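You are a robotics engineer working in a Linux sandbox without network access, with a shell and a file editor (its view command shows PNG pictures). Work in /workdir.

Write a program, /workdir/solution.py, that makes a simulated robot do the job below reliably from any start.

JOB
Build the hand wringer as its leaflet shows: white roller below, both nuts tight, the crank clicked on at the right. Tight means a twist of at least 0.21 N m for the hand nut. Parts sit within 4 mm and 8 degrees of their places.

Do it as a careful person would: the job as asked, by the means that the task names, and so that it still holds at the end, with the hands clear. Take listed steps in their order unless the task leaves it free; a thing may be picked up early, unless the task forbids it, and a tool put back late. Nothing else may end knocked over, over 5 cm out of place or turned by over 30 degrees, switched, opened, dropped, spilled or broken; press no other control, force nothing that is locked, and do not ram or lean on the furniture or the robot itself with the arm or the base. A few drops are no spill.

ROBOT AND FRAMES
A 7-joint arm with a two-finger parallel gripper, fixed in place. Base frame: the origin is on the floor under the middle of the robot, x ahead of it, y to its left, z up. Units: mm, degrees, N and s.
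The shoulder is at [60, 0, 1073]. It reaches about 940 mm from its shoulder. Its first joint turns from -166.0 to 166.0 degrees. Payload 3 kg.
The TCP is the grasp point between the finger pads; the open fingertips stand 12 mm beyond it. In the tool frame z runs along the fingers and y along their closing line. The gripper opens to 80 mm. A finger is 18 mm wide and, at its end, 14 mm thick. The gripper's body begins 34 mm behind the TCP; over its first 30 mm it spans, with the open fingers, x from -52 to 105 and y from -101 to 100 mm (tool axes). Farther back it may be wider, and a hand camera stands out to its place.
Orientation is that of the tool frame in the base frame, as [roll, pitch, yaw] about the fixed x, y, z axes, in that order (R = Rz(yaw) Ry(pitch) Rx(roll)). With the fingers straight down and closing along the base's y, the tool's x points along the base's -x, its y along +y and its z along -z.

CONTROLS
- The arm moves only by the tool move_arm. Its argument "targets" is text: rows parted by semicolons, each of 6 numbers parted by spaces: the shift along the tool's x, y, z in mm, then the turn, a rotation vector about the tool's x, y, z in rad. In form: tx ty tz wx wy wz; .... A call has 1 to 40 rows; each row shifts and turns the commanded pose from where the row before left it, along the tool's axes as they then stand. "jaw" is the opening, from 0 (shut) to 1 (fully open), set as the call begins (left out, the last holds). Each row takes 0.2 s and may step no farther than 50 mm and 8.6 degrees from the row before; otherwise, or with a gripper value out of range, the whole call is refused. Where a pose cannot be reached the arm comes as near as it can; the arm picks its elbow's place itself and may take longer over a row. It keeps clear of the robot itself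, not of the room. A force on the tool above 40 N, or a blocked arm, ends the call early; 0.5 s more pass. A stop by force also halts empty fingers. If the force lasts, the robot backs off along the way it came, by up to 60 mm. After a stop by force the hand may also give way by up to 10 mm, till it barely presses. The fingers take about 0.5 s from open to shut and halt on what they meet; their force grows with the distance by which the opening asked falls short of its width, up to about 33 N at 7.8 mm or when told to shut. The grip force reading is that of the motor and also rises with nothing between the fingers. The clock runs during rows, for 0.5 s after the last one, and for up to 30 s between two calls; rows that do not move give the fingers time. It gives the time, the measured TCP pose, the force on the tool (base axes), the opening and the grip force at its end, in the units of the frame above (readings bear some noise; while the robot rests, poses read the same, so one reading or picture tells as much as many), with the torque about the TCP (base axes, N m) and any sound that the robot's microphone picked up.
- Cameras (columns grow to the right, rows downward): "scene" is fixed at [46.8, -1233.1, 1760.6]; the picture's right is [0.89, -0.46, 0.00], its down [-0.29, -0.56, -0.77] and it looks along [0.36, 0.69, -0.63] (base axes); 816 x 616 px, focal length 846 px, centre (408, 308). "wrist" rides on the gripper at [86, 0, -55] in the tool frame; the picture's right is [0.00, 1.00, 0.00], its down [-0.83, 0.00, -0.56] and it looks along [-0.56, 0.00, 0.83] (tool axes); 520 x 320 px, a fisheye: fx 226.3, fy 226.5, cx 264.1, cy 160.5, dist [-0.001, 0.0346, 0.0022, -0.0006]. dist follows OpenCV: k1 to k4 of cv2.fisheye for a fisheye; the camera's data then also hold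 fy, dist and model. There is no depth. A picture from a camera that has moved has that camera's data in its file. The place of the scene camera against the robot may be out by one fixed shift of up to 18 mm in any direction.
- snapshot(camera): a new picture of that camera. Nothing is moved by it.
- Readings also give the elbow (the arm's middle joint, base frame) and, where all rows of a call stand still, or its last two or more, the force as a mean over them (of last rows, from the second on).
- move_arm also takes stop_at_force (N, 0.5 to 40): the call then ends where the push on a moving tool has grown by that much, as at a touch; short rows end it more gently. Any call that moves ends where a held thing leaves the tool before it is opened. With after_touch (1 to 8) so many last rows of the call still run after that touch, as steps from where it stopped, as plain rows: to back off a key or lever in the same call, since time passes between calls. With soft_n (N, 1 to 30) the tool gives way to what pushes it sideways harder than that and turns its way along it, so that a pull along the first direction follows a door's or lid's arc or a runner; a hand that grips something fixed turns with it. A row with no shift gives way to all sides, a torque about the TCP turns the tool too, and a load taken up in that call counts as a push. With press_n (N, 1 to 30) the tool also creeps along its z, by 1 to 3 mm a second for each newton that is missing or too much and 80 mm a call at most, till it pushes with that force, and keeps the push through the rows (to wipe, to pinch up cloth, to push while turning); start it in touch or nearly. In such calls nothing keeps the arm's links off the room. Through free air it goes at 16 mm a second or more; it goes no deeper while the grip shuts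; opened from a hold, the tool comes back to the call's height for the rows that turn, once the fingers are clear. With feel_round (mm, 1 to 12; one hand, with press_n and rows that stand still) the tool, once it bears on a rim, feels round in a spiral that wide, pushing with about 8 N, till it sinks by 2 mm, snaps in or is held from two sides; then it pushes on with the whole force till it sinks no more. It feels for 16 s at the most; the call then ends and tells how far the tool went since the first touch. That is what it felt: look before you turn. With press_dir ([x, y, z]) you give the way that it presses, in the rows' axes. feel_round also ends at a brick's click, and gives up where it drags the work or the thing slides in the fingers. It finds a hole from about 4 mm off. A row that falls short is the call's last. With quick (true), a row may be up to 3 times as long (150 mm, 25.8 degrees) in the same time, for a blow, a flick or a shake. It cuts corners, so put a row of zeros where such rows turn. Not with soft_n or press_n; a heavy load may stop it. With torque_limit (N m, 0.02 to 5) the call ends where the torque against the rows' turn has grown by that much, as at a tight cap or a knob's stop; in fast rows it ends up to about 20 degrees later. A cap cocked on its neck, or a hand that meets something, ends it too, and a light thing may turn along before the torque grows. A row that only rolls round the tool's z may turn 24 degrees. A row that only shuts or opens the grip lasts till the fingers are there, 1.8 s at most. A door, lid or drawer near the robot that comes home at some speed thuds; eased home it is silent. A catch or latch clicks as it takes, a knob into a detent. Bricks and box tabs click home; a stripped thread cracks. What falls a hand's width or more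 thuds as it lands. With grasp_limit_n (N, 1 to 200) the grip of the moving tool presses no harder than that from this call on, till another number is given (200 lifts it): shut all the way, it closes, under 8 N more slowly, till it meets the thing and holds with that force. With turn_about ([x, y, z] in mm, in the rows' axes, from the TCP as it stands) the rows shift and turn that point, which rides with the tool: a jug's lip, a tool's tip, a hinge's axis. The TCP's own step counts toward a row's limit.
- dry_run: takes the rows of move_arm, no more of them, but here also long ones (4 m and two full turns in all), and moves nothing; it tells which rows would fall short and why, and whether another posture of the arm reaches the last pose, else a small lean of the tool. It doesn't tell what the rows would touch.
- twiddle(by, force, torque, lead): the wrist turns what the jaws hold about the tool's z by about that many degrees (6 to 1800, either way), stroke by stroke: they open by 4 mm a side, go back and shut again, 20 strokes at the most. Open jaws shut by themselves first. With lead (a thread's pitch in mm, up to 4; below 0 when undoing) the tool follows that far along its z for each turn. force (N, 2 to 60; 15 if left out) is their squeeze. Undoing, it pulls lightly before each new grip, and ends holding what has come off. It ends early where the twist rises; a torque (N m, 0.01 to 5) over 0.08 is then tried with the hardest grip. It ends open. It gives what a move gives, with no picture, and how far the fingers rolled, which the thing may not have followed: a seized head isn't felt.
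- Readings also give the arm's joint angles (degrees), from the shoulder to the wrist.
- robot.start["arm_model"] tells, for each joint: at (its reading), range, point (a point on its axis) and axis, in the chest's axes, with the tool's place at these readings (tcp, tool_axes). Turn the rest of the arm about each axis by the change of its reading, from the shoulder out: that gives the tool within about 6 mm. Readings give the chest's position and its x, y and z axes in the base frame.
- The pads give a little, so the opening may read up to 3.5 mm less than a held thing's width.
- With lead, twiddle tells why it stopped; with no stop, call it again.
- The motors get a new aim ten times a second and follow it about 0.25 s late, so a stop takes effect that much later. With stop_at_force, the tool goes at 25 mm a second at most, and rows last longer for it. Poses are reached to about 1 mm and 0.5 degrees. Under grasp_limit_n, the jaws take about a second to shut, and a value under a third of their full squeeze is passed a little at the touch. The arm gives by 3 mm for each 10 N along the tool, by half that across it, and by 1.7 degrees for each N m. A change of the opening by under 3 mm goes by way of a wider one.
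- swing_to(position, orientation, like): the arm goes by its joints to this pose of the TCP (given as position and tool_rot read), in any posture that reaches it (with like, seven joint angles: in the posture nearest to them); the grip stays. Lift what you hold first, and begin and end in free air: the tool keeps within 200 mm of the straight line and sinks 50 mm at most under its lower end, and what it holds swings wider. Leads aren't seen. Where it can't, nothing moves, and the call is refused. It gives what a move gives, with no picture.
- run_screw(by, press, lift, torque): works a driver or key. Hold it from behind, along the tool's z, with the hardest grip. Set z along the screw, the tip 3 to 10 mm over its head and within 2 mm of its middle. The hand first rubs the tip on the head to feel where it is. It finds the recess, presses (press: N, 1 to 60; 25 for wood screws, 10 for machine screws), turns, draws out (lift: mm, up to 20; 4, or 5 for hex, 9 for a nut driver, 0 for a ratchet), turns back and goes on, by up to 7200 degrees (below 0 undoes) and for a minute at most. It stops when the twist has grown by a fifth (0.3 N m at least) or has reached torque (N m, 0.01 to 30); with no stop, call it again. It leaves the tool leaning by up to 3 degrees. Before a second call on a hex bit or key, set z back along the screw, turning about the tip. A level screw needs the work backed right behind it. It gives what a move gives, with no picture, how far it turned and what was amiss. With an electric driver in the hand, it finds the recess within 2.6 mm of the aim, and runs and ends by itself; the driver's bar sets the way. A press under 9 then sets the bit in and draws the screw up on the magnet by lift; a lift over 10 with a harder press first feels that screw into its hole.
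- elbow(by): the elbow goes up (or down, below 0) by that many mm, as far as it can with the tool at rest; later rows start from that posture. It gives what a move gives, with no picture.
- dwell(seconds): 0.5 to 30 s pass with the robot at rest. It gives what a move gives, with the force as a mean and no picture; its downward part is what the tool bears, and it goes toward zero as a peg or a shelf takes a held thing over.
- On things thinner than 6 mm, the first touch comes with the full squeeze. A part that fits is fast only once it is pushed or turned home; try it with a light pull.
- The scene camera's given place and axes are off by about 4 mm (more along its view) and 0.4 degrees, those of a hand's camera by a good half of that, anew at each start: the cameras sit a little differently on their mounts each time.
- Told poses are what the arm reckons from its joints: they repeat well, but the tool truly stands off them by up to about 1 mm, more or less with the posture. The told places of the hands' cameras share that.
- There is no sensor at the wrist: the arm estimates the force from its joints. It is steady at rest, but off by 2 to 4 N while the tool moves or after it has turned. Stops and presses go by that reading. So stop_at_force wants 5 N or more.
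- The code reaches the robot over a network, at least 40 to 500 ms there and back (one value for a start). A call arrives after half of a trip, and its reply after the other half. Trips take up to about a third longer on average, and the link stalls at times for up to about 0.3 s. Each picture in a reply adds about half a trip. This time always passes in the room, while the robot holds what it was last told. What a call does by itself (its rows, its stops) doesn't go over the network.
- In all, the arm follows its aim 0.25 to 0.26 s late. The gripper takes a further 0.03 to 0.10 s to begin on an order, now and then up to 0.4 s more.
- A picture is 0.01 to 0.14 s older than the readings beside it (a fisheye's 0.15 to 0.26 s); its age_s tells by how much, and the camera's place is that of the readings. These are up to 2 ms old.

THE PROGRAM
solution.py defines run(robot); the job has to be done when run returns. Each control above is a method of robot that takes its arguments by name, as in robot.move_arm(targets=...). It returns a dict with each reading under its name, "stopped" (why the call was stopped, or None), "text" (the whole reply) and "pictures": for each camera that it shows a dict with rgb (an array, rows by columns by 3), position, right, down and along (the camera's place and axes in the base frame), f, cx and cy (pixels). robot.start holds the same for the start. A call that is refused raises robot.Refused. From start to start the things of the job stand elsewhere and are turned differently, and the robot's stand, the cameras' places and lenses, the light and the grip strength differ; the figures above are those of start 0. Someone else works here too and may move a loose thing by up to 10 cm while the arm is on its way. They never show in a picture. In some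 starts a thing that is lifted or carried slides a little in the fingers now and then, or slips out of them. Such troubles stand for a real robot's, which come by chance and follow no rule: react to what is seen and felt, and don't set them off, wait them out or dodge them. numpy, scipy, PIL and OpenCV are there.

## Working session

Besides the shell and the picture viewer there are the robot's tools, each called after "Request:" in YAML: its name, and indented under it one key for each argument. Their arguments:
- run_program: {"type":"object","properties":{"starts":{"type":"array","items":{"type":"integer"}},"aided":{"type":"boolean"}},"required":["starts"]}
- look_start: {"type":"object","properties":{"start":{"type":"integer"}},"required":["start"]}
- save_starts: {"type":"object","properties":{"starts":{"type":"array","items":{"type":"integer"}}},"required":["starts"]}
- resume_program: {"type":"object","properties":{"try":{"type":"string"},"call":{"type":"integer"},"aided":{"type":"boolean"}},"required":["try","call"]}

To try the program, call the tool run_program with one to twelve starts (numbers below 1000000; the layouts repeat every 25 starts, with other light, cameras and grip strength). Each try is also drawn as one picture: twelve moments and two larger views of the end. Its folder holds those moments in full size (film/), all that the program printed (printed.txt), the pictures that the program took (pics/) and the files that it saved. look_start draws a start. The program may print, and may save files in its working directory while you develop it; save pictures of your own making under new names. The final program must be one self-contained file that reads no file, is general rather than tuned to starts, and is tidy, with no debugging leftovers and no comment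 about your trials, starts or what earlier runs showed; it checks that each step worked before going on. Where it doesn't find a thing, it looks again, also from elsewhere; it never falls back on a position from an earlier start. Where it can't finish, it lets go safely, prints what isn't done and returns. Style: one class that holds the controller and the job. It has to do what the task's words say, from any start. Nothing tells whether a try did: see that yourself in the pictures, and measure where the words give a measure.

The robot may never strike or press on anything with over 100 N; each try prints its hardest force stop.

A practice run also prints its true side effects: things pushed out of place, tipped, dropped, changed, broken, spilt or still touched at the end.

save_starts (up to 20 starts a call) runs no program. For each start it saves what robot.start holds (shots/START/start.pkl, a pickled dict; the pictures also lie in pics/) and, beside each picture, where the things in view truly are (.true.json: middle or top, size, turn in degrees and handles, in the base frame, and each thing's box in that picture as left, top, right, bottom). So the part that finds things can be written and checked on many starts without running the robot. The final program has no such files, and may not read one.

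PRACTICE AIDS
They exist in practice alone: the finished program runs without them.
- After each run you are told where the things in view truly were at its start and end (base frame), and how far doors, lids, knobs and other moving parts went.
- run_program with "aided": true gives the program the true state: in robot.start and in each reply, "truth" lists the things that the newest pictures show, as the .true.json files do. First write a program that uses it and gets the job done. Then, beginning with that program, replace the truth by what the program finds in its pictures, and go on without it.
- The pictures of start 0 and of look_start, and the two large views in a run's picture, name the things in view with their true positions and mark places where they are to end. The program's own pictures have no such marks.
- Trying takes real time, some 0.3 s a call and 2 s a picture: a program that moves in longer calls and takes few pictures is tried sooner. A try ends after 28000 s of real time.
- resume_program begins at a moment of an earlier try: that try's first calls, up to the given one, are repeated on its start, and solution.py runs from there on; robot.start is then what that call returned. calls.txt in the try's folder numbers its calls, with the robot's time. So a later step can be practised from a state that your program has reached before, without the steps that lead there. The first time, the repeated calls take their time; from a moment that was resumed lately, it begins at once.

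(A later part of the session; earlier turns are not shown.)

```bash
cd /workdir && cat src/d_vision.py src/d_search.py
```

```text
from b_parts import *  # BUILD


# ---------------------------------------------------------------- pictures

def camera_pose(picture):
    return twist(untwist(pose(picture["position"], np.column_stack([picture[k] for k in ("right", "down", "along")]))))


def hand_screen(width):
    """What the hand hides from its own camera."""
    half = width / 2
    finger = np.array([(half + 2, -7), (half + 5, -36), (half + 30, -36), (half + 30, -25), (half + 19, -7)])
    return hull([box(-23, 23, -107, 107, -60, -31.5)]
                + [box(-10.5, 10.5, s * (half - 0.7), s * (half + 17), -8, 13.5) for s in SIDES]
                + [prism((finger * (s, 1))[::s], -13, 13, axis=0) for s in SIDES])


def grain(image, faint):
    """The direction of the edges as cosine and sine of the double angle, fading for faint edges."""
    du, dv = (cv2.Sobel(image, -1, *order) / 8 for order in ((1, 0), (0, 1)))
    uu, uv, vv = (du * du).sum(2), (du * dv).sum(2), (dv * dv).sum(2)
    return np.dstack([uu - vv, 2 * uv]) / (uu + vv + faint ** 2)[..., None]


def make_view(picture, eye, tool=None, width=80.0):
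    """A picture made ready for use: linear light, colour tones and edges."""
    rgb = picture["rgb"].astype(np.float32)
    smooth = cv2.GaussianBlur(rgb, (0, 0), 0.8)
    red, green, blue = np.log(smooth + 8).transpose(2, 0, 1)
    return Record(eye=eye, tool=tool, width=width, focal=np.array([picture["f"], picture.get("fy", picture["f"])]),
                  rgb=picture["rgb"],  # DEV
                  centre=np.array([picture["cx"], picture["cy"]]) - 0.5, size=np.array(rgb.shape[1::-1]),
                  fisheye=picture["dist"] if picture.get("model") == "fisheye" else None,
                  screens=[] if tool is None else [(hand_screen(width), tool)],
                  light=cv2.GaussianBlur((rgb / 255) ** 2.2, (0, 0), 0.6),
                  tones=np.dstack([green, red - green + 0.6 * (blue - green), blue - green]),
                  wood=np.array([np.median(green), 0.0, -0.25]), masks={}, grain=grain(np.log(smooth + 25), 0.04),
                  coarse_grain=grain(cv2.GaussianBlur(np.log(smooth + 25), (0, 0), 1.5), 0.025))


def project(view, points):
    q = (points - view.eye[:3, 3]) @ view.eye[:3, :3]
    if view.fisheye is None:
        return view.centre + view.focal * q[..., :2] / np.maximum(q[..., 2:], 1)
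    r = np.hypot(q[..., 0], q[..., 1]) + 1e-9
    t = np.arctan2(r, q[..., 2])
    return view.centre + view.focal * q[..., :2] * (t * np.polyval([*view.fisheye[::-1], 1], t * t) / r)[..., None]


def sample(image, pixels, how=cv2.INTER_LINEAR):
    pixels = np.asarray(pixels, np.float32)
    values = cv2.remap(image, pixels.reshape(-1, pixels.shape[-2], 2), None, how)
    return values.reshape(pixels.shape[:-1] + image.shape[2:])


def in_sight(view, points, screens=()):
    """Which points are in the picture and hidden neither by the hand nor by the screens (solid, pose)."""
    pixels = project(view, points)
    seen = ((pixels > 3) & (pixels < view.size - 4)).all(1)
    if view.fisheye is not None:
        seen &= np.linalg.norm(pixels - view.centre, axis=1) < view.size[0] / 2 - 8
    for body, T in (*view.screens, *screens):
        back = inv(T)
        eye, local = apply(back, view.eye[:3, 3]), apply(back, points[seen])
        seen[seen] = ~blocked(body, eye, local, 1 - 1.5 / np.linalg.norm(local - eye, axis=1))
    return seen


def balance(view, board):
    """Takes the wood of the board as the measure of the picture's colours."""
    points = apply(board, np.mgrid[-430:431:10, -155:156:10, 0:1].reshape(3, -1).T)
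    points = points[in_sight(view, points)]
    if len(points) > 30:
        tones = sample(view.tones, project(view, points))
        tones = tones[np.abs(tones[:, 1] - view.wood[1]) < 0.15]
        if len(tones) > 20:
            view.wood = np.median(tones[tones[:, 2] < np.percentile(tones[:, 2], 25) + 0.12], axis=0)
            view.masks.clear()
    return view


def coloured(view, colour):
    """How well each pixel has the colour, from 0 to 1."""
    if colour not in view.masks:
        low, high = (np.transpose(colour) + view.wood).astype(np.float32)
        within = np.minimum(view.tones - low, high - view.tones) / np.float32([0.3, 0.03, 0.06])
        view.masks[colour] = np.clip(within + 0.5, 0, 1).prod(2)
    return view.masks[colour]


# ---------------------------------------------------------------- fitting a model's edges

def outline(body, T, view, screens=()):
    """The model's visible edge points: their places, pixels, normals in the picture, and which are on a contour."""
    eye = apply(inv(T), view.eye[:3, 3])
    toward = eye - body.points
    front1, front2 = (toward * body.n1).sum(1) > 0, (toward * body.n2).sum(1) > 0
    i = np.flatnonzero(np.where(body.smooth, front1 != front2, front1 | front2))
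    i = i[~blocked(body, eye, body.points[i], 1 - 0.5 / np.linalg.norm(toward[i], axis=1))]
    i = i[in_sight(view, apply(T, body.points[i]), screens)]
    points = apply(T, body.points[i])
    pixels = project(view, points)
    along = project(view, points + 0.1 * body.tangents[i] @ T[:3, :3].T) - pixels
    return Record(points=points, pixels=pixels, normals=unit(along[:, ::-1] * (1, -1)),
                  lengths=10 * np.linalg.norm(along, axis=1) * body.lengths[i],
                  contour=(front1 != front2)[i] | body.rim[i])


def slopes(view, points):
    """Pixels per mm along each axis: points x 3 x 2."""
    return (project(view, points[:, None] + 0.1 * np.eye(3)) - project(view, points)[:, None]) * 10


def edge_offsets(body, T, view, reach, screens=()):
    """Looks for the picture's edge within reach pixels of each edge point.
    Rows: the point, the offset's gradient, the offset and its weight."""
    line = outline(body, T, view, screens)
    if len(line.points) < 3:
        return np.zeros((0, 8))
    steps = np.arange(-reach - 1, reach + 1.01, 0.5)
    across = line.pixels[:, None] + steps[:, None] * line.normals[:, None]
    aside = (line.normals[:, ::-1] * (1, -1))[:, None]
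    profile = np.maximum(sum(sample(view.light, across + k * aside, cv2.INTER_CUBIC) for k in (-1, 0, 1)) / 3, 0)
    rise, contrast = (np.linalg.norm(p[:, 2:] - p[:, :-2], axis=2) for p in (profile, 255 * profile ** (1 / 2.2)))
    before, here, after, steps = rise[:, :-2], rise[:, 1:-1], rise[:, 2:], steps[2:-2]
    contrast = contrast[:, 1:-1] * ((here >= before) & (here > after))
    best = np.arange(len(here)), (contrast / (contrast + 25) * np.exp(-0.5 * (steps / (0.7 * reach)) ** 2)).argmax(1)
    offsets = (steps + np.clip(0.25 * (before - after) / np.minimum(before - 2 * here + after, -1e-6), -1, 1))[best]
    weights = contrast[best] ** 2 / (contrast[best] ** 2 + 8 ** 2) * np.minimum(line.lengths, 3) / 2
    return np.c_[line.points, (slopes(view, line.points) * line.normals[:, None]).sum(2), offsets, weights]


def levers(rows, about):
    """How the offsets change with a shift and a turn of the points, in the axes of a pose."""
    gradient = rows[:, 3:6]
    return np.c_[gradient @ about[:3, :3], np.cross(rows[:, :3] - about[:3, 3], gradient) @ about[:3, :3]]


def robust_step(J, rows, reach, spread, sofar):
    """Least squares that lets stray edges go. spread is how far each unknown may be from where it began."""
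    step, offsets = np.zeros(len(spread)), rows[:, 6]
    for width in (0.6, 0.6, 0.4, 0.25, 0.25, 0.25):
        weights = 0.3 * rows[:, 7] / (1 + ((offsets - J @ step) / (width * reach)) ** 2) ** 2
        step = np.linalg.solve((J.T * weights) @ J + np.diag(spread ** -2), J.T @ (weights * offsets) - sofar / spread ** 2)
    return step


def fit(body, T, views, spread, reaches=(4, 3, 2, 1.5), screens=(), about=None):
    """Moves a model onto the edges in the views. spread: mm and degrees, in the axes of the pose `about`."""
    about = pose(apply(T, body.corners.mean(0))) if about is None else about
    spread, moves = np.r_[spread[:3], np.radians(spread[3:])], np.zeros(6)
    within = inv(about) @ T
    for reach in reaches:
        pivot = about @ twist(moves)
        rows = np.concatenate([edge_offsets(body, pivot @ within, view, reach, screens) for view in views])
        moves += robust_step(levers(rows, pose(pivot[:3, 3], about[:3, :3])), rows, reach, spread, moves)
    return about @ twist(moves) @ within


def calibrate(frame, mount, views, reaches):
    """Fits the frame and the camera's place on the hand together, with the finger pads as known marks."""
    spread, moves = np.array([20, 20, 20, 0.002, 0.002, 0.2, 2, 2, 3, 0.005, 0.005, 0.005]), np.zeros(12)
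    half = views[0].width / 2
    pads = solid([box(-8.7, 8.7, s * (half + 1), s * (half + 9.5), -5, 9.55) for s in SIDES], spacing=1.0)
    for reach in reaches:
        all_rows, J = [], []
        for view in views:
            view.eye = view.tool @ mount @ twist(moves[6:])
            rows = edge_offsets(FRAME.body, frame @ twist(moves[:6]), view, reach)
            marks = edge_offsets(pads, view.tool, Record(**{**vars(view), "screens": []}), reach)
            x, y, z = apply(inv(view.tool), marks[:, :3]).T
            marks = marks[(np.abs(y) > half + 2) & ((x < 8.6) | (z > -4.9)) & (reach < 5)]
            marks[:, 7] *= 2 / len(views)
            all_rows += [rows, marks]
            J += [np.c_[levers(rows, frame), -levers(rows, view.eye)], np.c_[0 * marks[:, :6], -levers(marks, view.eye)]]
        moves += robust_step(np.concatenate(J), np.concatenate(all_rows), reach, spread, moves)
    return frame @ twist(moves[:6]), mount @ twist(moves[6:])


def likeness(sort, T, views, shifts=np.zeros((1, 3)), screens=(), rough=False):
    """How well the views show such a part at the pose (about 0 to 1), for each of several small shifts of it."""
    total, count = np.zeros(len(shifts)), 30.0
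    for view in views:
        line = outline(sort.sketch if rough else sort.body, T, view, screens)
        core = apply(T, sort.core[:20] if rough else sort.core)
        core = core[in_sight(view, core, screens)]
        if len(line.points) < 6 or len(core) < 3:
            continue
        shifted = lambda points: project(view, points) + np.tensordot(shifts, slopes(view, points), (1, 1))
        u, v = line.normals.T
        close = np.linalg.norm(view.eye[:3, 3] - core[0]) < 0.9 * view.focal[0]
        agree = (sample(view.coarse_grain if rough and close else view.grain, shifted(line.points)) * np.c_[u * u - v * v, 2 * u * v]).sum(2)
        weights = line.lengths * np.where(line.contour, 1.0, 0.4)
        colour = sample(coloured(view, sort.colour), shifted(core)).mean(1)
        total += (np.maximum(agree, 0) ** (2 if rough else 3) @ weights) * np.minimum(0.3 + colour, 1)
        count += weights.sum()
    return total / count


def sharpness(sort, T, views, screens=()):
    """The share of the model's edges that the views show within a pixel of their place."""
    rows = np.concatenate([edge_offsets(sort.body, T, view, 2, screens) for view in views])
    return rows[:, 7] @ np.exp(-0.5 * (rows[:, 6] / 0.7) ** 2) / (rows[:, 7].sum() + 10)
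from d_vision import *  # BUILD


# ---------------------------------------------------------------- finding things

CELL = 2.5
PLAN = np.dstack(np.meshgrid(np.arange(-640, 640, CELL), np.arange(-225, 290, CELL)))


def silhouette(view, body, T):
    mask = np.zeros(view.size[::-1], np.uint8)
    for piece in body.pieces:
        pixels = np.clip(project(view, apply(T, piece.corners)), -4000, 4000)
        cv2.fillConvexPoly(mask, cv2.convexHull((pixels * 8).astype(np.int32)), 1, shift=3)
    return mask


def green_patch(view):
    green = coloured(view, GREEN) > 0.5
    labels = ndimage.label(ndimage.binary_dilation(ndimage.binary_opening(green), iterations=2))[0]
    sizes = np.bincount(labels[green], minlength=2)
    return (green & (labels == sizes[1:].argmax() + 1)).astype(np.uint8)


def find_frame(views):
    """A rough pose of the frame from its green outline, and how well that matches (0 to 1)."""
    shown = [(view, patch) for view in views for patch in [green_patch(view)] if patch.sum() > 500]
    if not shown:
        return None, 0.0

    def match(T):
        masks = [(silhouette(view, FRAME.body, T), patch) for view, patch in shown]
        return np.mean([cv2.countNonZero(a & b) / cv2.countNonZero(a | b) for a, b in masks])

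    def blot(mask):
        moments = cv2.moments(mask)
        return moments["m00"] + 1, np.array([moments["m10"], moments["m01"]]) / (moments["m00"] + 1)

    guesses = []
    for (view, patch), yaw in itertools.product(shown, range(0, 180, 15)):
        area, centre = blot(patch)
        pixel, distance = centre.copy(), 190 * view.focal[0] / np.sqrt(area)
        for _ in range(4):
            at = apply(view.eye, distance * unit(np.r_[(pixel - view.centre) / view.focal, 1]))
            T = pose(at - 30 * EZ) @ turn(EZ, yaw)
            its_area, its_centre = blot(silhouette(view, FRAME.body, T))
            pixel, distance = pixel + centre - its_centre, distance * np.sqrt(its_area / area)
        guesses.append(T)
    best = max(guesses, key=match)
    ways = aimed(best[:3, 3] - shown[0][0].eye[:3, 3], shown[0][0].eye[:3, 0])[:3, :3].T * [[1], [1], [3]]
    for step in np.repeat([16, 8, 4, 2, 1], 6):
        best = max([best] + [T for s in SIDES for T in (best @ turn(EZ, s * step / 2),
                                                         *(pose(s * step * way) @ best for way in ways))], key=match)
    return best, match(best)


def find_card(frame, views):
    """The pose of the leaflet that stands behind the frame, or None."""
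    shifts = np.mgrid[-15:16:3, -15:16:3, 0:1].reshape(3, -1).T @ frame[:3, :3].T
    guesses = []
    for x, y, yaw in itertools.product(range(-120, 151, 30), range(100, 191, 30), range(-14, 15, 2)):
        T = frame @ shift(x, y, -7) @ turn(EZ, yaw) @ turn(EX, -30)
        scores = likeness(CARD, T, views, shifts, rough=True)
        guesses.append((scores.max(), pose(shifts[scores.argmax()]) @ T))
    T = fit(CARD.body, max(guesses, key=lambda guess: guess[0])[1], views, (10, 10, 3, 2, 2, 3), (8, 6, 4, 3, 2, 1.5))
    return T if rating(CARD, T, views) > 0.4 else None


def ground(points):
    """The height of the table, the board or the frame's deck under points (board's axes)."""
    x, y = np.abs(points[..., 0]), points[..., 1]
    return BOARD_THICK * (((x < 440) & (np.abs(y) < 165)) - 1.0) + DECK * ((x < 145) & (np.abs(y + BOARD_AT[1, 3]) < 65))


def overhead(sort, board, views):
    """The sort's colour, the edges and their strength as seen from straight above, at the height of such a part."""
    level = ndimage.gaussian_filter(ground(PLAN), 20 if sort.long else 3)
    level += min(sort.size[2], 23) if sort.long else sort.spot[2]
    points = apply(board, np.dstack([PLAN, level]))
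    total, weights = 0.0, 0.1
    for view in views:
        pixels = project(view, points)
        colour = coloured(view, sort.colour)
        if sort.colour in (GREEN, BLACK):
            colour = colour * (1 - cv2.dilate(green_patch(view) & cv2.dilate(
                silhouette(view, FRAME.body, board @ inv(BOARD_AT)), np.ones((15, 15))), np.ones((5, 5))))
        few = points[::3, ::3]
        seen = cv2.erode(in_sight(view, few.reshape(-1, 3)).reshape(few.shape[:2]).astype(np.float32), np.ones((3, 3)))
        weight = cv2.resize(seen * (300 / np.linalg.norm(few - view.eye[:3, 3], axis=2).clip(250)) ** 5, level.shape[::-1])
        flat = sample(view.tones, pixels) * np.float32([1, 1, 2])
        total += weight[..., None] * np.dstack([sample(colour, pixels), grain(flat, 0.05),
                                                np.linalg.norm(sample(view.grain, pixels), axis=2)])
        weights += weight[..., None]
    return (total / weights).astype(np.float32).transpose(2, 0, 1)


def likely_places(sort, board, views, count, near=None):
    """Where such parts may be, best first: x and y on the board and, for long parts, their heading."""
    colour, along, oblique, busy = overhead(sort, board, views)
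    if sort.long:
        half = sort.size[:2] / 2 if sort.size[1] > 50 else np.array([105.0, 20.0])
        grid = np.dstack(np.meshgrid(*[np.arange(-64, 65) * CELL] * 2))
        scores = []
        for yaw in np.radians(np.arange(0, 180, 3)):
            out = np.abs(grid @ [[np.cos(yaw), -np.sin(yaw)], [np.sin(yaw), np.cos(yaw)]]) - half
            rim = np.exp(-0.5 * (out.max(2) / 3) ** 2) * np.where(out[..., 0] > out[..., 1], 2, -1)
            face, halo = out.max(2) < 0, np.abs(out.max(2) - 12) < 8
            spread = lambda image, kernel: cv2.filter2D(image, -1, np.float32(kernel), borderType=cv2.BORDER_CONSTANT)
            edges = spread(np.float32(along * np.cos(2 * yaw) + oblique * np.sin(2 * yaw)), rim / np.abs(rim).sum())
            scores.append((edges + 0.1).clip(0) * spread(colour, face / face.sum() - 0.3 * halo / halo.sum()))
        score, yaws = np.max(scores, 0), 3.0 * np.argmax(scores, 0)
    else:
        blur = lambda image, mm: cv2.GaussianBlur(image, (0, 0), mm / CELL)
        score, yaws = (blur(colour, 0.3 * sort.size[1]) - 0.9 * blur(colour, 0.8 * sort.size[1])) * blur(busy, 15), None
    peaks = (score == ndimage.maximum_filter(score, 11)) & (score > 0.008)
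    if near is not None:
        peaks &= np.linalg.norm(PLAN - apply(inv(board), near[0])[:2], axis=2) < near[1]
    cells = sorted(map(tuple, np.argwhere(peaks)), key=lambda cell: -score[cell])[:count]
    return [(PLAN[cell], None if yaws is None else yaws[cell]) for cell in cells if score[cell] > 0.1 * score[cells[0]]]


def stances(sort, place, yaw):
    """The ways a part may lie at a place, flat or tipped over the board's edge: pose (board's axes) and oddness."""
    beyond = np.abs(place) - (440, 165)
    outward = np.eye(3)[beyond.argmax()] * np.sign(place[beyond.argmax()])
    if yaw is not None:
        beyond += np.abs([np.cos(np.radians(yaw)), np.sin(np.radians(yaw))]) * 20
    alike, known = np.array(sort.alike)[:, :3, :3], np.zeros((1, 3, 3))
    for (odd, rest), spin in itertools.product(enumerate(sort.rests), range(0, 360, 15) if yaw is None else (yaw, yaw + 180)):
        flat = turn(EZ, spin) @ rest
        if np.einsum("nij,ij->n", known, flat[:3, :3]).max() > 2.99:
            continue
        known = np.concatenate([known, flat[:3, :3] @ alike])
        tips = [(outward, 0)]
        if -14 < beyond.max() < sort.size.max() / 2 + 8:
            tips += [(outward, 1), (outward, 1.6)]
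            tips += [(side * np.sign(side @ outward), 1) for side in flat[:3, :3].T if 0.3 < abs(side @ outward) < 0.97]
        for downhill, share in tips:
            tip = np.degrees(np.arcsin(min(0.55, BOARD_THICK / np.ptp(apply(flat, sort.body.corners) @ downhill))))
            T = turn(np.cross(EZ, downhill), share * tip) @ flat
            T = pose(np.r_[place, 0] - apply(T, sort.spot)) @ T
            points = apply(T, sort.sketch.points)
            under = ground(points) if share else ground(np.r_[place, 0] + np.outer((-8, 8), outward))
            for lift in [(under - points[:, 2]).max()] if share else np.unique(under) - points[:, 2].min():
                yield shift(z=lift) @ T, bool(share), min(odd, 2) + 0.5 * bool(share)


def best_views(views, point, screens, count=3):
    views = [view for view in views if in_sight(view, point[None], screens)[0]]
    return sorted(views, key=lambda view: np.linalg.norm(view.eye[:3, 3] - point))[:count]


def recognise(sort, board, views, place, yaw, screens=()):
    """The best reading of a place as a part of this sort."""
    views = best_views(views, apply(board, np.r_[place, ground(place) + 15]), screens)
    best = Record(kind=sort, pose=None, score=0.0, tipped=False)
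    if not views:
        return best
    step = np.linalg.norm(views[0].eye[:3, 3] - apply(board, np.r_[place, 15])).clip(220) / 150
    shifts = np.mgrid[-12:12.1:step, -12:12.1:step, 0:1].reshape(3, -1).T
    guesses = []
    for T, tipped, odd in stances(sort, place, yaw):
        scores = likeness(sort, board @ T, views, shifts, screens, rough=True) * 0.96 ** odd
        guesses.append((scores.max(), pose(shifts[scores.argmax()]) @ board @ T, tipped, odd))
    for _, T, tipped, odd in sorted(guesses, key=lambda guess: -guess[0])[:6]:
        spread = (5, 5, 4, 10, 10, 15) if tipped else (5, 5, 3 if yaw is not None else 1.5, 0.3, 0.3, 15)
        T = fit(sort.body, T, views, spread, (3, 2, 1.5) if yaw is None else (7, 5, 3, 2, 1.5), screens)
        score = rating(sort, T, views, screens) * 0.96 ** odd
        if score > best.score:
            best = Record(kind=sort, pose=T, score=score, tipped=tipped)
    return best


def rating(sort, T, views, screens=()):
    return likeness(sort, T, views, screens=screens)[0] * sharpness(sort, T, views, screens)
```

```bash
cd /workdir && cat src/e_motion.py src/f_find.py; cat dev/harness.py; cat lh
```

```text
from d_search import *  # BUILD


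HOVER = 45.0


class Trouble(Exception):
    """A step did not go as planned."""


class Lost(Trouble):
    """The held part has fallen."""


class Wringer:
    """The controller and the job."""

    def __init__(self, robot):
        self.robot = robot
        self.arm = read_arm(robot.start)
        self.note(robot.start)
        self.aim = self.tool
        self.told_mount = inv(self.tool) @ camera_pose(robot.start["pictures"]["wrist"])
        self.mount = self.told_mount.copy()
        self.frame = self.board = self.card = self.wood = self.held = None
        self.loose, self.built, self.hints, self.mirages, self.failed_grips = [], {}, {}, [], []

    # ------------------------------------------------------------ moving

    def note(self, reply):
        self.reply = reply
        self.tool = pose(reply["position"], Rotation.from_euler("xyz", reply["tool_rot"], degrees=True).as_matrix())
        self.joints, self.force = np.array(reply["joint angles"]), np.array(reply["contact_force"])
        self.width = reply["width"]
        return reply["stopped"]

    def move(self, *targets, speed=150.0, rest=0, opening=None, **options):
        """Straight lines through the poses, then rows of rest. Gives the reason for a stop, if any."""
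        rows, here = [], self.aim
        for target in targets:
            distance, degrees = gap(here, target)
            count = int(max(distance / (0.2 * speed), degrees / 7.5)) + 1
            path = [between(here, target, k / count) for k in range(count + 1)]
            rows += [untwist(inv(a) @ b) for a, b in zip(path, path[1:])]
            here = target
        rows += [np.zeros(6)] * rest
        if opening is not None:
            options["jaw"] = float(np.clip(opening / 80, 0, 1))
        for first in range(0, len(rows), 40):
            text = "; ".join(" ".join(f"{value:.5f}" for value in row) for row in rows[first:first + 40])
            if self.note(self.robot.move_arm(targets=text, **options)):
                break
        self.settle(here)
        return self.reply["stopped"]

    def settle(self, aim):
        """Keeps track of the commanded pose, and notices when the held part is gone."""
        distance, degrees = gap(aim, self.tool)
        self.aim = aim if distance < 1.3 and degrees < 0.7 and not self.reply["stopped"] else self.tool
        if self.held and self.width < self.held.width - 5:
            sort, self.held = self.held.kind, None
            self.hint(sort, self.tool[:3, 3])
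            raise Lost(f"the {sort.name} slipped out of the fingers")

    def in_tool(self, direction):
        return (direction @ self.tool[:3, :3]).round(3).tolist()

    def parts(self, without=None):
        return [part for part in self.loose + list(self.built.values()) if part is not without]

    def card_crates(self):
        return moved(self.frame, [BEHIND]) if self.card is None else moved(self.card, CARD.crates)

    def obstacles(self, without=None, floor=True):
        column = moved(pose(self.arm.points[1]), [crate(-100, 100, -100, 100, -400, 100)])
        return np.concatenate([column, moved(self.board, BOARD.crates[0 if floor else 2:]), moved(self.frame, FRAME.crates),
                               self.card_crates()] + [moved(part.pose, part.kind.crates) for part in self.parts(without)])

    def clearance(self, tools, opening, load=None, without=None, joints=None, floor=True):
        """Room round the hand at each tool pose. load is what it holds, as crates in the tool frame."""
        own = hand_crates(opening) if load is None else np.concatenate([hand_crates(opening), load])
        movers = moved(np.reshape(tools, (-1, 4, 4)), own)
        if joints is not None:
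            movers = np.concatenate([movers, forearm_crates(*forward(self.arm, joints)[1:])], 1)
        fixed = self.obstacles(without, floor)
        return np.concatenate([separation(movers[k:k + 100], fixed) for k in range(0, len(movers), 100)])

    def load(self):
        return moved(self.held.in_hand, self.held.kind.crates) if self.held else None

    def way_out(self, tool, joints):
        """The nearest pose, straight up or straight back from this one, with room to swing; and its posture."""
        best = (-np.inf, tool, joints)
        for way in (EZ, -tool[:3, 2]):
            tools = np.array([pose(length * way) @ tool for length in range(0, 280, 10)])
            path, miss = solve(self.arm, tools, joints, 25)
            room = self.clearance(tools, self.width, self.load(), joints=path)
            room[(miss > 1) | (leeway(self.arm, path) < 1)] = -1
            k = np.argmax(np.minimum(room, 18))
            if k == 0 and room[0] >= 18:
                return tool, joints
            worth = min(room[1:k + 1].min(initial=room[k]), 4) + 0.1 * min(room[k], 18) - 0.01 * k
            if worth > best[0]:
                best = worth, tools[k], path[k]
        return best[1:]

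    def route(self, goal):
        """Postures that lead to the goal posture, no higher than it takes to pass clear of everything."""
        ends = np.array([self.joints, goal])
        tools = forward(self.arm, ends)[0]
        best = None
        for height in self.board[2, 3] + np.array([-100, 90, 130, 180, 230, 270, 310, 350, 400]):
            raised = tools.copy()
            raised[:, 2, 3] = np.maximum(tools[:, 2, 3], height)
            middle = solve(self.arm, raised, ends, 25, spare=4)[0]
            stops = [ends[0], *middle[tools[:, 2, 3] < height - 5], ends[1]]
            path = np.concatenate([np.linspace(a, b, int(np.abs((b - a) * [1, 1, 1, 1, .4, .4, .3]).max() / 1.5) + 3)
                                   for a, b in zip(stops, stops[1:])])
            along = forward(self.arm, path)[0]
            room = self.clearance(along, self.width, self.load(), joints=path)
            away = np.linalg.norm(along[:, None, :3, 3] - tools[:, :3, 3], axis=2)
            spare = (room - np.minimum(25, (room[[0, -1]] - 3 + 0.06 * away).min(1))).min()
            if best is None or spare > best[0] + 0.5:
                best = spare, stops[1:], room.min() - min(room[0], room[-1], 10)
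            if spare >= 0:
                return stops[1:]
        if best[2] < -1:
            raise Trouble("there is no clear way for the arm")
        return best[1]

    def travel(self, target, goal=None):
        """Goes to a pose: straight out of and into tight places, and by the joints through the free air between."""
        if goal is None:
            (goal,), (room,) = postures(self.arm, target)
            if room < 0:
                raise Trouble("a pose is out of reach")
        out = self.way_out(self.aim, self.joints)[0]
        if gap(out, self.aim)[0] > 1 and self.move(out, speed=120):
            raise Trouble(f"the arm met something ({self.reply['stopped']})")
        gate, goal = self.way_out(target, goal)
        stops = self.route(goal)
        for stop in stops:
            start = self.joints
            legs = int(np.abs((stop - start) * [1, 1, 1, 1, .5, .5, .2]).max() / 50) + 1
            for k in range(1, legs + 1):
                joints = start + (stop - start) * k / legs
                self.swing(gate if stop is stops[-1] and k == legs else forward(self.arm, joints)[0][0], joints)
        if gap(gate, target)[0] > 1 and self.move(target, speed=100):
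            raise Trouble(f"the arm met something ({self.reply['stopped']})")

    def swing(self, target, joints):
        angles = Rotation.from_matrix(target[:3, :3]).as_euler("xyz", degrees=True)
        before = self.joints  # DEV
        try:
            stopped = self.note(self.robot.swing_to(position=target[:3, 3].tolist(), orientation=angles.tolist(),
                                                    like=joints.tolist()))
            self.settle(target)
        except self.robot.Refused:
            if np.abs(joints - self.joints).max() > 15:
                halfway = (joints + self.joints) / 2
                self.swing(forward(self.arm, halfway)[0][0], halfway)
                return self.swing(target, joints)
            stopped = self.move(target)
        if np.abs(self.joints - joints).max() > 8: LOG("   POSTURE from", before, "wanted", joints, "got", self.joints)  # DEV
        if stopped or gap(self.tool, target)[0] > 12:
            raise Trouble(f"the arm did not get there ({stopped})")

    # ------------------------------------------------------------ looking

    def look(self):
        """A picture of the hand camera, once the arm has come to rest."""
        time.sleep(0.35)
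        picture = self.robot.snapshot(camera="wrist")["pictures"]["wrist"]
        self.tool = camera_pose(picture) @ inv(self.told_mount)
        view = make_view(picture, self.tool @ self.mount, self.tool, self.width)
        view.index = KEEP(picture, view)  # DEV
        if self.wood is not None:
            view.wood[1:] = self.wood[1:]
            balance(view, self.board).wood[1:] = self.wood[1:]
        return view

    def look_at(self, point, distance, facing=None, unlike=None, lean=0.0):
        """Takes a picture of a point from that far. facing is the wanted heading of the view, unlike one to avoid;
        lean tips the camera toward looking straight down."""
        outward = unit((point - self.arm.points[1]) * [1, 1, 0])
        spot = apply(self.mount, distance * unit([0, -0.1, 1]))
        tools, cost = [], []
        for yaw, tilt, pitch in itertools.product(range(0, 360, 15), (0, -12, 12, 24, 36), {lean, lean / 2, 0.0}):
            T = turn(np.cross(outward, EZ), tilt) @ turn(EZ, yaw) @ aimed(-EZ, -EX) @ turn(EY, pitch)
            tools.append(pose(point - apply(T, spot)) @ T)
            off = lambda other: abs((yaw - other + 180) % 360 - 180)
            cost.append(abs(tilt) + abs(pitch - lean) + (0 if facing is None else off(facing))
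                        + (0 if unlike is None else 2 * max(0, 80 - off(unlike))))
        tools, cost = np.array(tools), np.array(cost)
        joints, room = postures(self.arm, tools)
        good = np.flatnonzero(room > 4)
        if len(good):
            good = good[self.clearance(tools[good], self.width, self.load(), joints=joints[good]) > 18]
        if not len(good):
            if distance > 500:
                raise Trouble("a place cannot be looked at")
            return self.look_at(point, distance + 50, facing, unlike, lean)
        cost += 0.08 * np.abs(joints - self.joints).max(1) + np.maximum(0, 20 - room)
        best = good[cost[good].argmin()]
        self.travel(tools[best], joints[best])
        return self.look()

    def screens(self, near, without=None):
        """The solids that may hide something at this point."""
        things = [(FRAME.body, self.frame)] + [
            (part.kind.body, part.pose) for part in self.parts(without)
            if np.linalg.norm(part.pose[:3, 3] - near) < 70 + part.kind.size[0] / 2]
        return things + ([(self.held.kind.body, self.tool @ self.held.in_hand)] if self.held else [])

    def find_workplace(self):
        """Finds the frame, first roughly, then by its edges, which also tells how the hand camera sits."""
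        scene = self.robot.start["pictures"]["scene"]
        views = [make_view(scene, camera_pose(scene))]
        home, shoulder = self.tool, pose(self.arm.points[1])
        for sweep in (0, 40, -40, 80, -80, None):
            frame, match = find_frame(views[-1:])
            if match > 0.55:
                self.place_frame(shift(z=30) @ frame)
                views.append(self.look_at(self.frame[:3, 3], 430, heading(self.frame[:3, 1]), lean=20))
                frame, match = find_frame(views[-2:])
                if match > 0.6:
                    break
            if sweep is None:
                raise Trouble("the frame is nowhere to be seen")
            target = shoulder @ turn(EZ, sweep - heading(home[:3, 3] - shoulder[:3, 3])) @ inv(shoulder) @ shift(z=100) @ home
            self.swing(target @ turn(EY, 30), postures(self.arm, target @ turn(EY, 30))[0][0])
            views.append(self.look())
        self.place_frame(frame)
        self.place_frame(fit(FRAME.body, self.frame, views[-1:], (10, 10, 10, 0.01, 0.01, 5), (8, 6, 4, 3, 2)))
        LOG("rough frame", frame, match, self.frame)  # DEV
        ahead, views = heading(self.frame[:3, 1]), views[-1:]
        for s, side, lean in ((-1, 75, 0), (-1, -75, 0), (1, -75, 24), (1, 75, 0)):
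            views.append(self.look_at(apply(self.frame, (s * POST_X, 0, 150)), 175, ahead + side, lean=lean))
        frame, self.mount = calibrate(self.frame, self.told_mount, views, (12, 10, 8, 6, 4, 3, 2, 1.5))
        self.place_frame(frame)
        for view in views:
            view.eye = view.tool @ self.mount
        self.wood = balance(views[0], self.board).wood
        LOG("frame", self.frame, "mount", inv(self.told_mount) @ self.mount, sharpness(FRAME, self.frame, views), self.wood)  # DEV
        if sharpness(FRAME, self.frame, views) < 0.45:
            raise Trouble("the frame does not look as it should")
        self.card = find_card(self.frame, [balance(view, self.board) for view in views])
        LOG("card", None if self.card is None else inv(self.frame) @ self.card)  # DEV
        return views[0]

    def place_frame(self, frame):
        away = np.dot(frame[:3, 1], frame[:3, 3] - self.arm.points[1]) > 0
        self.frame = frame if away else frame @ turn(EZ, 180)
        self.board = self.frame @ BOARD_AT

    def missing(self, sort):
        known = self.parts() + ([self.held] if self.held else [])
        return sum(step.kind is sort for step in LEAFLET) - sum(part.kind is sort for part in known)

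    def is_loose(self, part):
        return any(part is other for other in self.loose)

    def collect(self, sort, views, near=None):
        """Adds the parts of a sort that the views show and that are not known yet. Gives the doubtful places."""
        def free(point):
            taken = np.concatenate([moved(part.pose, part.kind.crates) for part in self.parts()] + [self.card_crates()])
            return separation(moved(pose(point), [[crate(-1, 1, -1, 1, -1, 1)]]), taken)[0] > 0

        found, wanted = [], self.missing(sort)
        for place, yaw in likely_places(sort, self.board, views, 6 if sort.long else 20, near) if wanted else ():
            point = apply(self.board, np.r_[place, ground(place) + 8])
            if free(point):
                found.append(recognise(sort, self.board, views, place, yaw, self.screens(point)))
                if not sort.long and sum(part.score > 0.3 for part in found) > wanted:
                    break
        LOG("collect", sort.name, wanted, np.array([part.score for part in found]))  # DEV
        for part in sorted(found, key=lambda part: -part.score):
            if self.missing(sort) and part.score > 0.2 and free(apply(part.pose, sort.spot)):
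                doubts = sum(name == sort.name and np.linalg.norm(point - part.pose[:3, 3]) < 15 for name, point in self.mirages)
                if part.score > 0.2 + 0.04 * doubts:
                    self.loose.append(part)
                    SEEN("found", part, best_views(views, part.pose[:3, 3], (), 2))  # DEV
        return [apply(part.pose, sort.spot) for part in found[:8] if part.score > 0.1 and free(apply(part.pose, sort.spot))]

    def survey(self, views=(), twist_by=0):
        """Looks the whole board over for the loose parts, and then closely at what may be a missing one."""
        views = list(views)
        for x, y, side in ((330, 5, 30), (400, -15, -40), (0, -85, 0), (-300, -95, 40), (-400, -35, -30), (-340, 115, 0)):
            views.append(self.look_at(apply(self.board, (x, y, 10)), 270, heading(self.board[:3, 1]) + side + twist_by, lean=24))
        self.board = fit(BOARD.body, self.board, views, (2, 2, 0.01, 0.01, 0.01, 0.5))
        self.loose = []
        doubtful = [(sort, self.collect(sort, views)) for sort in KINDS]
        for sort, points in doubtful:
            for point in points[:self.missing(sort) + 1]:
                if self.missing(sort):
                    self.look_round(sort, point, 170)

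    def refit(self, part, views):
        """A new reading of a lying part, starting from where it was."""
        spread = (4, 4, 2, 4, 4, 8) if part.tipped else (4, 4, 0.7, 0.3, 0.3, 8)
        screens = self.screens(part.pose[:3, 3], part)
        T = fit(part.kind.body, part.pose, views, spread, (5, 3, 2, 1.5), screens)
        return Record(kind=part.kind, pose=T, tipped=part.tipped, score=rating(part.kind, T, views, screens))

    def read_anew(self, part, views):
        """Takes the better of two readings: the old pose refitted, or a fresh search of the place.
        Tells whether the last view bears it out."""
        on_board, screens = inv(self.board) @ part.pose, self.screens(part.pose[:3, 3], part)
        kept = self.refit(part, views)
        fresh = recognise(part.kind, self.board, views, apply(on_board, part.kind.spot)[:2],
                          heading(on_board[:3, 0]) if part.kind.long else None, screens)
        SEEN("kept", kept, views)  # DEV
        if fresh.score > 1.1 * kept.score:
            fresh.pose = min((fresh.pose @ same for same in part.kind.alike), key=lambda T: gap(T, part.pose)[1])
            SEEN("fresh", fresh, views)  # DEV
            kept = fresh
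        vars(part).update(vars(kept))
        LOG("   last view", rating(part.kind, part.pose, views[-1:], screens), "truth off", OFF(part.kind, part.pose, self.frame))  # DEV
        return part.score > 0.15 and rating(part.kind, part.pose, views[-1:], screens) > 0.12

    def review(self, view, point, but=None):
        """Checks the loose parts round a point against a new view, and looks for those that are no longer there."""
        for part in list(self.loose):
            core = apply(part.pose, part.kind.core)
            shown = in_sight(view, core, self.screens(part.pose[:3, 3], part)).mean()
            if part is but or np.linalg.norm(core - point, axis=1).min() > 120 or shown < (0.4 if part.kind.long else 0.8):
                continue
            now = self.refit(part, [view])
            if now.score < 0.14:
                SEEN("gone", now, [view])  # DEV
                self.forget(part)
                self.collect(part.kind, [view], (part.pose[:3, 3], 160))
                self.mirages.append((part.kind.name, part.pose[:3, 3]))
            elif gap(now.pose, part.pose)[0] > 4:
                SEEN("shifted", now, [view])  # DEV
                part.pose = now.pose

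    def forget(self, part):
        self.loose = [other for other in self.loose if other is not part]
        self.hints[part.kind.name] = [(part.pose[:3, 3], 250)]

    def hint(self, sort, point, distance=250):
        """Notes where to look first for a part of this sort."""
        self.hints.setdefault(sort.name, []).append((point, distance))

    def follow_hint(self, sort):
        while self.missing(sort) and self.hints.get(sort.name):
            point, distance = self.hints[sort.name].pop()
            for doubtful in self.look_round(sort, point, distance)[:2]:
                if self.missing(sort) and distance > 200:
                    self.look_round(sort, doubtful, 170)

    def look_round(self, sort, point, distance):
        """Looks for a part round a point, from a second side too if need be. Gives the doubtful places."""
        point, wanted = np.r_[point[:2], self.board[2, 3]], self.missing(sort)
        if self.width < 78:
            self.move(rest=1, opening=80)
        views = [self.look_at(point, distance + 50 * sort.long, lean=18)]
        self.collect(sort, views, (point, 40))
        if self.missing(sort) < wanted:
            return []
        views.append(self.look_at(point, distance + 50 * sort.long, unlike=heading(-views[0].tool[:3, 0]), lean=12))
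        return self.collect(sort, views, (point, distance))

    def lying(self, sort):
        """The loose parts of a sort. If none is known, looks where one should be and then everywhere."""
        for other in KINDS:
            self.follow_hint(other)
        for twist_by in (-60, 60, None):
            parts = [part for part in self.loose if part.kind is sort]
            if parts:
                return parts
            if twist_by is None:
                raise Trouble(f"no {sort.name} is to be found")
            self.survey(twist_by=twist_by)
import pickle, os, io, json, traceback
np.set_printoptions(suppress=True, linewidth=220, precision=2)
_D = Record(log=None, pics=[], seen=[], calls=0, w=None, truth=None, t0=time.process_time())
_KINDS = {k.name: k for k in (FRAME, PAN, BLOCK, PAD, BUFFER, BEAM, NUT, CRANK, WHITE_ROLLER, BLUE_ROLLER, BOARD)}
def _f(a):
    if isinstance(a, np.ndarray) and a.shape == (4, 4): a = np.r_[a[:3, 3], Rotation.from_matrix(a[:3, :3]).as_euler('xyz', degrees=True)]
    if isinstance(a, np.ndarray): return '[' + ' '.join('%.2f' % x if abs(x) < 10 else '%.1f' % x for x in a.ravel()) + ']'
    if isinstance(a, (float, np.floating)): return '%.2f' % a
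    return str(a)
def LOG(*a):
    _D.log.write(' '.join(_f(x) for x in a) + '\n'); _D.log.flush()
def KEEP(picture, view):
    _D.pics.append(dict(pic=picture, tool=view.tool, width=view.width, call=_D.calls)); return len(_D.pics) - 1
def SEEN(what, part, views, T=None):
    T = part.pose if T is None else T
    _D.seen.append((what, part.kind.name, T, [getattr(v, 'index', -1) for v in views]))
    LOG(' #%d' % (len(_D.seen) - 1), what, part.kind.name, inv(_D.w.frame) @ T, 'score', getattr(part, 'score', 0), 'pics', _D.seen[-1][3])
def TRUTH(*names):
    for t in _D.truth or ():
        p = apply(inv(_D.w.frame), t['centre'])
        if any(n in t['name'] for n in names) and abs(p[0]) < 220 and abs(p[1]) < 70: LOG('  truth', t['name'], p, t['tilt'], t['yaw'], t['foot_top_z'])
def OFF(sort, T, axes):
    name = {'white roller': 'drive roller', 'blue roller': 'top roller'}.get(sort.name, sort.name); m = apply(T, sort.middle)
    c = [np.array(t['centre']) - m for t in _D.truth or () if t['name'] == name]
    return min(c, key=np.linalg.norm) @ axes[:3, :3] if c else None
class _Robot:
    def __init__(s, r): s.r, s.start, s.Refused = r, r.start, r.Refused
    def __getattr__(s, n):
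        def call(**k):
            try: r = getattr(s.r, n)(**k)
            except s.Refused as e:
                LOG('   c%d' % _D.calls, n, 'REFUSED', e); raise
            _D.calls += 1
            if n == 'snapshot': _D.truth = r.get('truth')
            if 'position' in r:
                F = _D.w.frame if _D.w is not None and _D.w.frame is not None else np.eye(4)
                extra = {a: b for a, b in r.items() if a not in ('position', 'tool_rot', 'contact_force', 'ft_torque', 'width', 'grip_force', 'joint angles', 'elbow', 'chest position', 'chest axes', 'time_s', 'text', 'truth', 'pictures', "joints allow a turn about the tool's z of") and b}
                known = tuple(r) + ('Moved', 'Done')
                text = ' / '.join(l for l in r['text'].splitlines() if l.strip() and not l.startswith(known))
                LOG('   c%d' % _D.calls, 't%.0f' % r['time_s'], n[:5], ' '.join('%s=%s' % (a, _f(b)) for a, b in k.items() if a not in ('targets', 'position', 'orientation', 'like')), apply(inv(F), r['position']), 'F', np.array(r['contact_force']) @ F[:3, :3], 'w', r['width'], *(('g', r['grip_force']) if k.get('jaw') == 0 else ()), extra or '', text)
            return r
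        return call
class _P(pickle.Pickler):
    def persistent_id(s, o): return o.name if isinstance(o, Record) and hasattr(o, 'sketch') else None
class _U(pickle.Unpickler):
    def persistent_load(s, n): return _KINDS[n]
def MARK(name):
    LOG('== MARK', name, 'call', _D.calls, 'cpu %.0f' % (time.process_time() - _D.t0))
    with open('state_%d.pkl' % _D.calls, 'wb') as f: _P(f).dump({k: v for k, v in vars(_D.w).items() if k not in ('robot', 'reply')})
def run(robot):
    _D.log = open('log.txt', 'w'); robot = _Robot(robot)
    try:
        if robot.start.get('time_s', 1) > 0:
            path = open('/workdir/resume.txt').read().strip()
            w = _D.w = Wringer.__new__(Wringer); w.card = None; w.hints = {}; w.mirages = []; w.failed_grips = []; vars(w).update(_U(open(path, 'rb')).load()); w.robot = robot
            _D.calls = int(path.split('_')[-1][:-4]); w.reply = dict(stopped=None, text='')
        else: w = _D.w = Wringer(robot)
        (globals().get('EXPERIMENT') or Wringer.work)(w)
    except Exception:
        LOG(traceback.format_exc()); print('CRASH', traceback.format_exc()[-300:])
    finally:
        pickle.dump(dict(pics=_D.pics, seen=_D.seen, mount=_D.w.mount, frame=_D.w.frame, board=_D.w.board, wood=_D.w.wood), open('seen.pkl', 'wb'))
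#!/bin/bash
sed -e "s/; the commanded pose[^'\"]*//; s/'s line, as far along as the tool got//; s/{'mean force': \[[^]]*\]}//; s/the force on the tool changed by as much as was asked/touch/" /workdir/runs/$1*/log.txt | grep -v '^    [a-z ~^(]\|^  File' | grep -vE 'swing .* w [0-9.]+ *$' | grep -E "${2:-.}" | cut -c1-${3:-420}
```

```bash
cd /workdir && ./lh 018 . 700 | tail -60; cat dev/sn.py; cat dev/t4.py
```

```text
  truth crank [184.2 19.6 56.1] 90 45.00 [763.0, 836.0]
 #19 built crank [154.0 -0.00 77.5 0.00 90.0 0.00] score 0.00 pics [27, 28]
  truth crank [184.2 19.6 56.1] 90 45.00 [763.0, 836.0]
TROUBLE the crank is not seen in its place
collect crank 1 []
collect crank 1 [0.04 0.07 0.07 0.00 0.13]
collect crank 1 []
collect crank 1 []
collect crank 1 []
collect crank 1 []
collect blue roller 0 []
collect white roller 0 []
collect drain pan 0 []
collect buffer 0 []
collect crank 1 [0.15]
collect bearing block 0 []
collect pressure pad 0 []
collect hand nut 0 []
collect top beam 0 []
collect crank 1 []
collect crank 1 []
collect blue roller 0 []
collect white roller 0 []
collect drain pan 0 []
collect buffer 0 []
collect crank 1 [0.18 0.06 0.00]
collect bearing block 0 []
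collect pressure pad 0 []
collect hand nut 0 []
collect top beam 0 []
collect crank 1 []
collect crank 1 [0.10]
TROUBLE no crank is to be found
collect blue roller 0 []
collect white roller 0 []
collect drain pan 0 []
collect buffer 0 []
collect crank 1 [0.15 0.10]
collect bearing block 0 []
collect pressure pad 0 []
collect hand nut 0 []
collect top beam 0 []
collect crank 1 []
collect crank 1 []
collect crank 1 []
collect crank 1 [0.00]
collect blue roller 0 []
collect white roller 0 []
collect drain pan 0 []
collect buffer 0 []
collect crank 1 [0.17 0.00]
collect bearing block 0 []
collect pressure pad 0 []
collect hand nut 0 []
collect top beam 0 []
collect crank 1 []
collect crank 1 [0.10 0.16 0.00 0.10]
TROUBLE no crank is to be found
Traceback (most recent call last):
<run_path>.Trouble: no crank is to be found
import sys; sys.path.insert(0,'/workdir'); sys.path.insert(0,'/workdir/dev')
import solution as S
from solution import *
import pickle, glob, cam as C, warnings; warnings.simplefilter('ignore')
from off import overlay, show
S._D.log=sys.stdout
def seen(run):
    path=glob.glob(f'/workdir/runs/{run}*')[0] if not glob.glob(f'/workdir/runs/{run}') else f'/workdir/runs/{run}'
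    D=Record(**pickle.load(open(path+'/seen.pkl','rb'))); D.path=path; D.cache={}
    def view(i):
        if i not in D.cache:
            p=D.pics[i]
            v=make_view(p['pic'],p['tool']@D.mount,p['tool'],p['width']) if p['tool'] is not None else make_view(p['pic'],p.get('eye',camera_pose(p['pic'])))
            if p['tool'] is not None:
                v.wood[1:]=D.wood[1:]; balance(v,D.board).wood[1:]=D.wood[1:]
            else: balance(v,D.board)
            v.index=i; D.cache[i]=v
        return D.cache[i]
    D.view=view
    return D
def state(run,call):
    path=glob.glob(f'/workdir/runs/{run}*')[0] if not glob.glob(f'/workdir/runs/{run}') else f'/workdir/runs/{run}'
    w=S._D.w=Wringer.__new__(Wringer); vars(w).update(S._U(open(f'{path}/state_{call}.pkl','rb')).load()); return w
def tiles(ims,name,cols=4):
    h=max(i.shape[0] for i in ims); w=max(i.shape[1] for i in ims); rows=-(-len(ims)//cols)
    out=np.zeros((rows*h,min(cols,len(ims))*w,3),np.uint8)
    for k,i in enumerate(ims): out[k//cols*h:k//cols*h+i.shape[0],k%cols*w:k%cols*w+i.shape[1]]=i
    cv2.imwrite(f'/workdir/v/{name}.png',out[...,::-1])
if __name__=='__main__':
    D=seen(sys.argv[1]); ims=[]
    for a in sys.argv[2:]:
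        if a[0]=='p': ims.append(D.pics[int(a[1:])]['pic']['rgb']); continue
        what,kind,T,idx=D.seen[int(a)]; k=S._KINDS[kind]
        for i in idx[-2:]: ims.append(overlay(D.view(i),[(k.body,T)],apply(T,k.middle),k.size.max()*1.25+35,300))
    tiles(ims,'sn',4 if ims[0].shape[1]<=320 else 2)
from sn import *
def full(v,items,s=1.6):
    im=cv2.resize(v.rgb,None,fx=s,fy=s,interpolation=cv2.INTER_CUBIC)
    for body,T in items:
        for x,y in ((outline(body,T,v).pixels+.5)*s).astype(int): im[y:y+1,x:x+1]=(255,0,255)
    return im
if __name__=='__main__':
    D=seen(sys.argv[1]); ims=[]
    for a in sys.argv[2:]:
        if a[0]=='p': ims.append(full(D.view(int(a[1:])),[])); continue
        what,kind,T,idx=D.seen[int(a)]; ims.append(full(D.view(idx[-1]),[(S._KINDS[kind].body,T)]))
    tiles(ims,'a',2)
```

```bash
cd /workdir && ./lh 018 . 700 | grep -n "MARK lined" ; ./lh 018 . 700 | awk '/MARK lined/{f=1} f' | head -30; cd dev && python t4.py 018 p24 p26 p27 p28
```

```text
88:== MARK lined call 484 cpu 14
== MARK lined call 484 cpu 14
   c485 t1161 move_ stop_at_force=6 [185.2 -1.36 78.4] F [2.05 0.21 -1.20] w 20.70 {'stopped': "stopped in row 6: touch", 'stopped in row 6': "the force on the tool changed by as much as was asked; the commanded pose now lies on the row's line, as far along as the tool got"} 
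offset [-0.32 -0.92 12.8]
  truth drive roller [11.6 2.41 77.1] 90 45.00 [797.0, 844.0]
  truth crank [193.3 17.5 56.1] 93 52.00 [760.0, 837.0]
  truth wringer frame [1.03 1.69 92.1] 0 -45.00 [742.0, 929.0]
   c487 t1169 move_ press_n=12 feel_round=3 press_dir=[-0.708, -0.002, 0.706] [169.3 0.32 78.1] F [2.48 -2.33 1.10] w 20.90 {'stopped': 'stopped in row 10: it sank and bears again, or is held from two sides', 'mean force': [6.26, -5.21, -0.22], 'the tool went since the first touch': [-9.9, 12.6, 0.0], 'heard': 'snap', 'stopped in row 10': 'it sank and bears again, or is held from two sides; the commanded pose is now the measured one'} 
offset [-0.02 0.76 -3.06]
  truth drive roller [11.6 2.41 77.1] 90 45.00 [797.0, 844.0]
  truth crank [179.9 18.2 56.1] 90 45.00 [763.0, 836.0]
  truth wringer frame [1.03 1.69 92.1] 0 -45.00 [742.0, 929.0]
   c489 t1172 move_ stop_at_force=7 [173.0 1.17 78.6] F [-1.06 0.78 1.70] w 20.70 {'stopped': "stopped in row 6: touch", 'stopped in row 6': "the force on the tool changed by as much as was asked; the commanded pose now lies on the row's line, as far along as the tool got"} 
offset [-0.52 1.61 0.62]
   c490 t1174 move_ jaw=0.38 [173.6 0.18 77.5] F [-0.78 0.21 0.60] w 30.80  
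   c491 t1175 move_  [204.6 -21.3 102.7] F [-0.57 1.41 0.40] w 30.80  
  truth drive roller [15.9 2.42 77.1] 90 45.00 [797.0, 844.0]
  truth crank [184.2 19.6 56.1] 90 45.00 [763.0, 836.0]
  truth wringer frame [1.03 1.69 92.1] 0 -45.00 [742.0, 929.0]
   c493 t1177 move_ jaw=1.00 [204.3 -21.2 102.5] F [-0.64 1.34 0.10] w 80.00  
 #18 built crank [154.0 -0.00 77.5 0.00 90.0 0.00] score 0.00 pics [27]
  truth crank [184.2 19.6 56.1] 90 45.00 [763.0, 836.0]
 #19 built crank [154.0 -0.00 77.5 0.00 90.0 0.00] score 0.00 pics [27, 28]
  truth crank [184.2 19.6 56.1] 90 45.00 [763.0, 836.0]
TROUBLE the crank is not seen in its place
collect crank 1 []
collect crank 1 [0.04 0.07 0.07 0.00 0.13]
collect crank 1 []
collect crank 1 []
collect crank 1 []
collect crank 1 []
```

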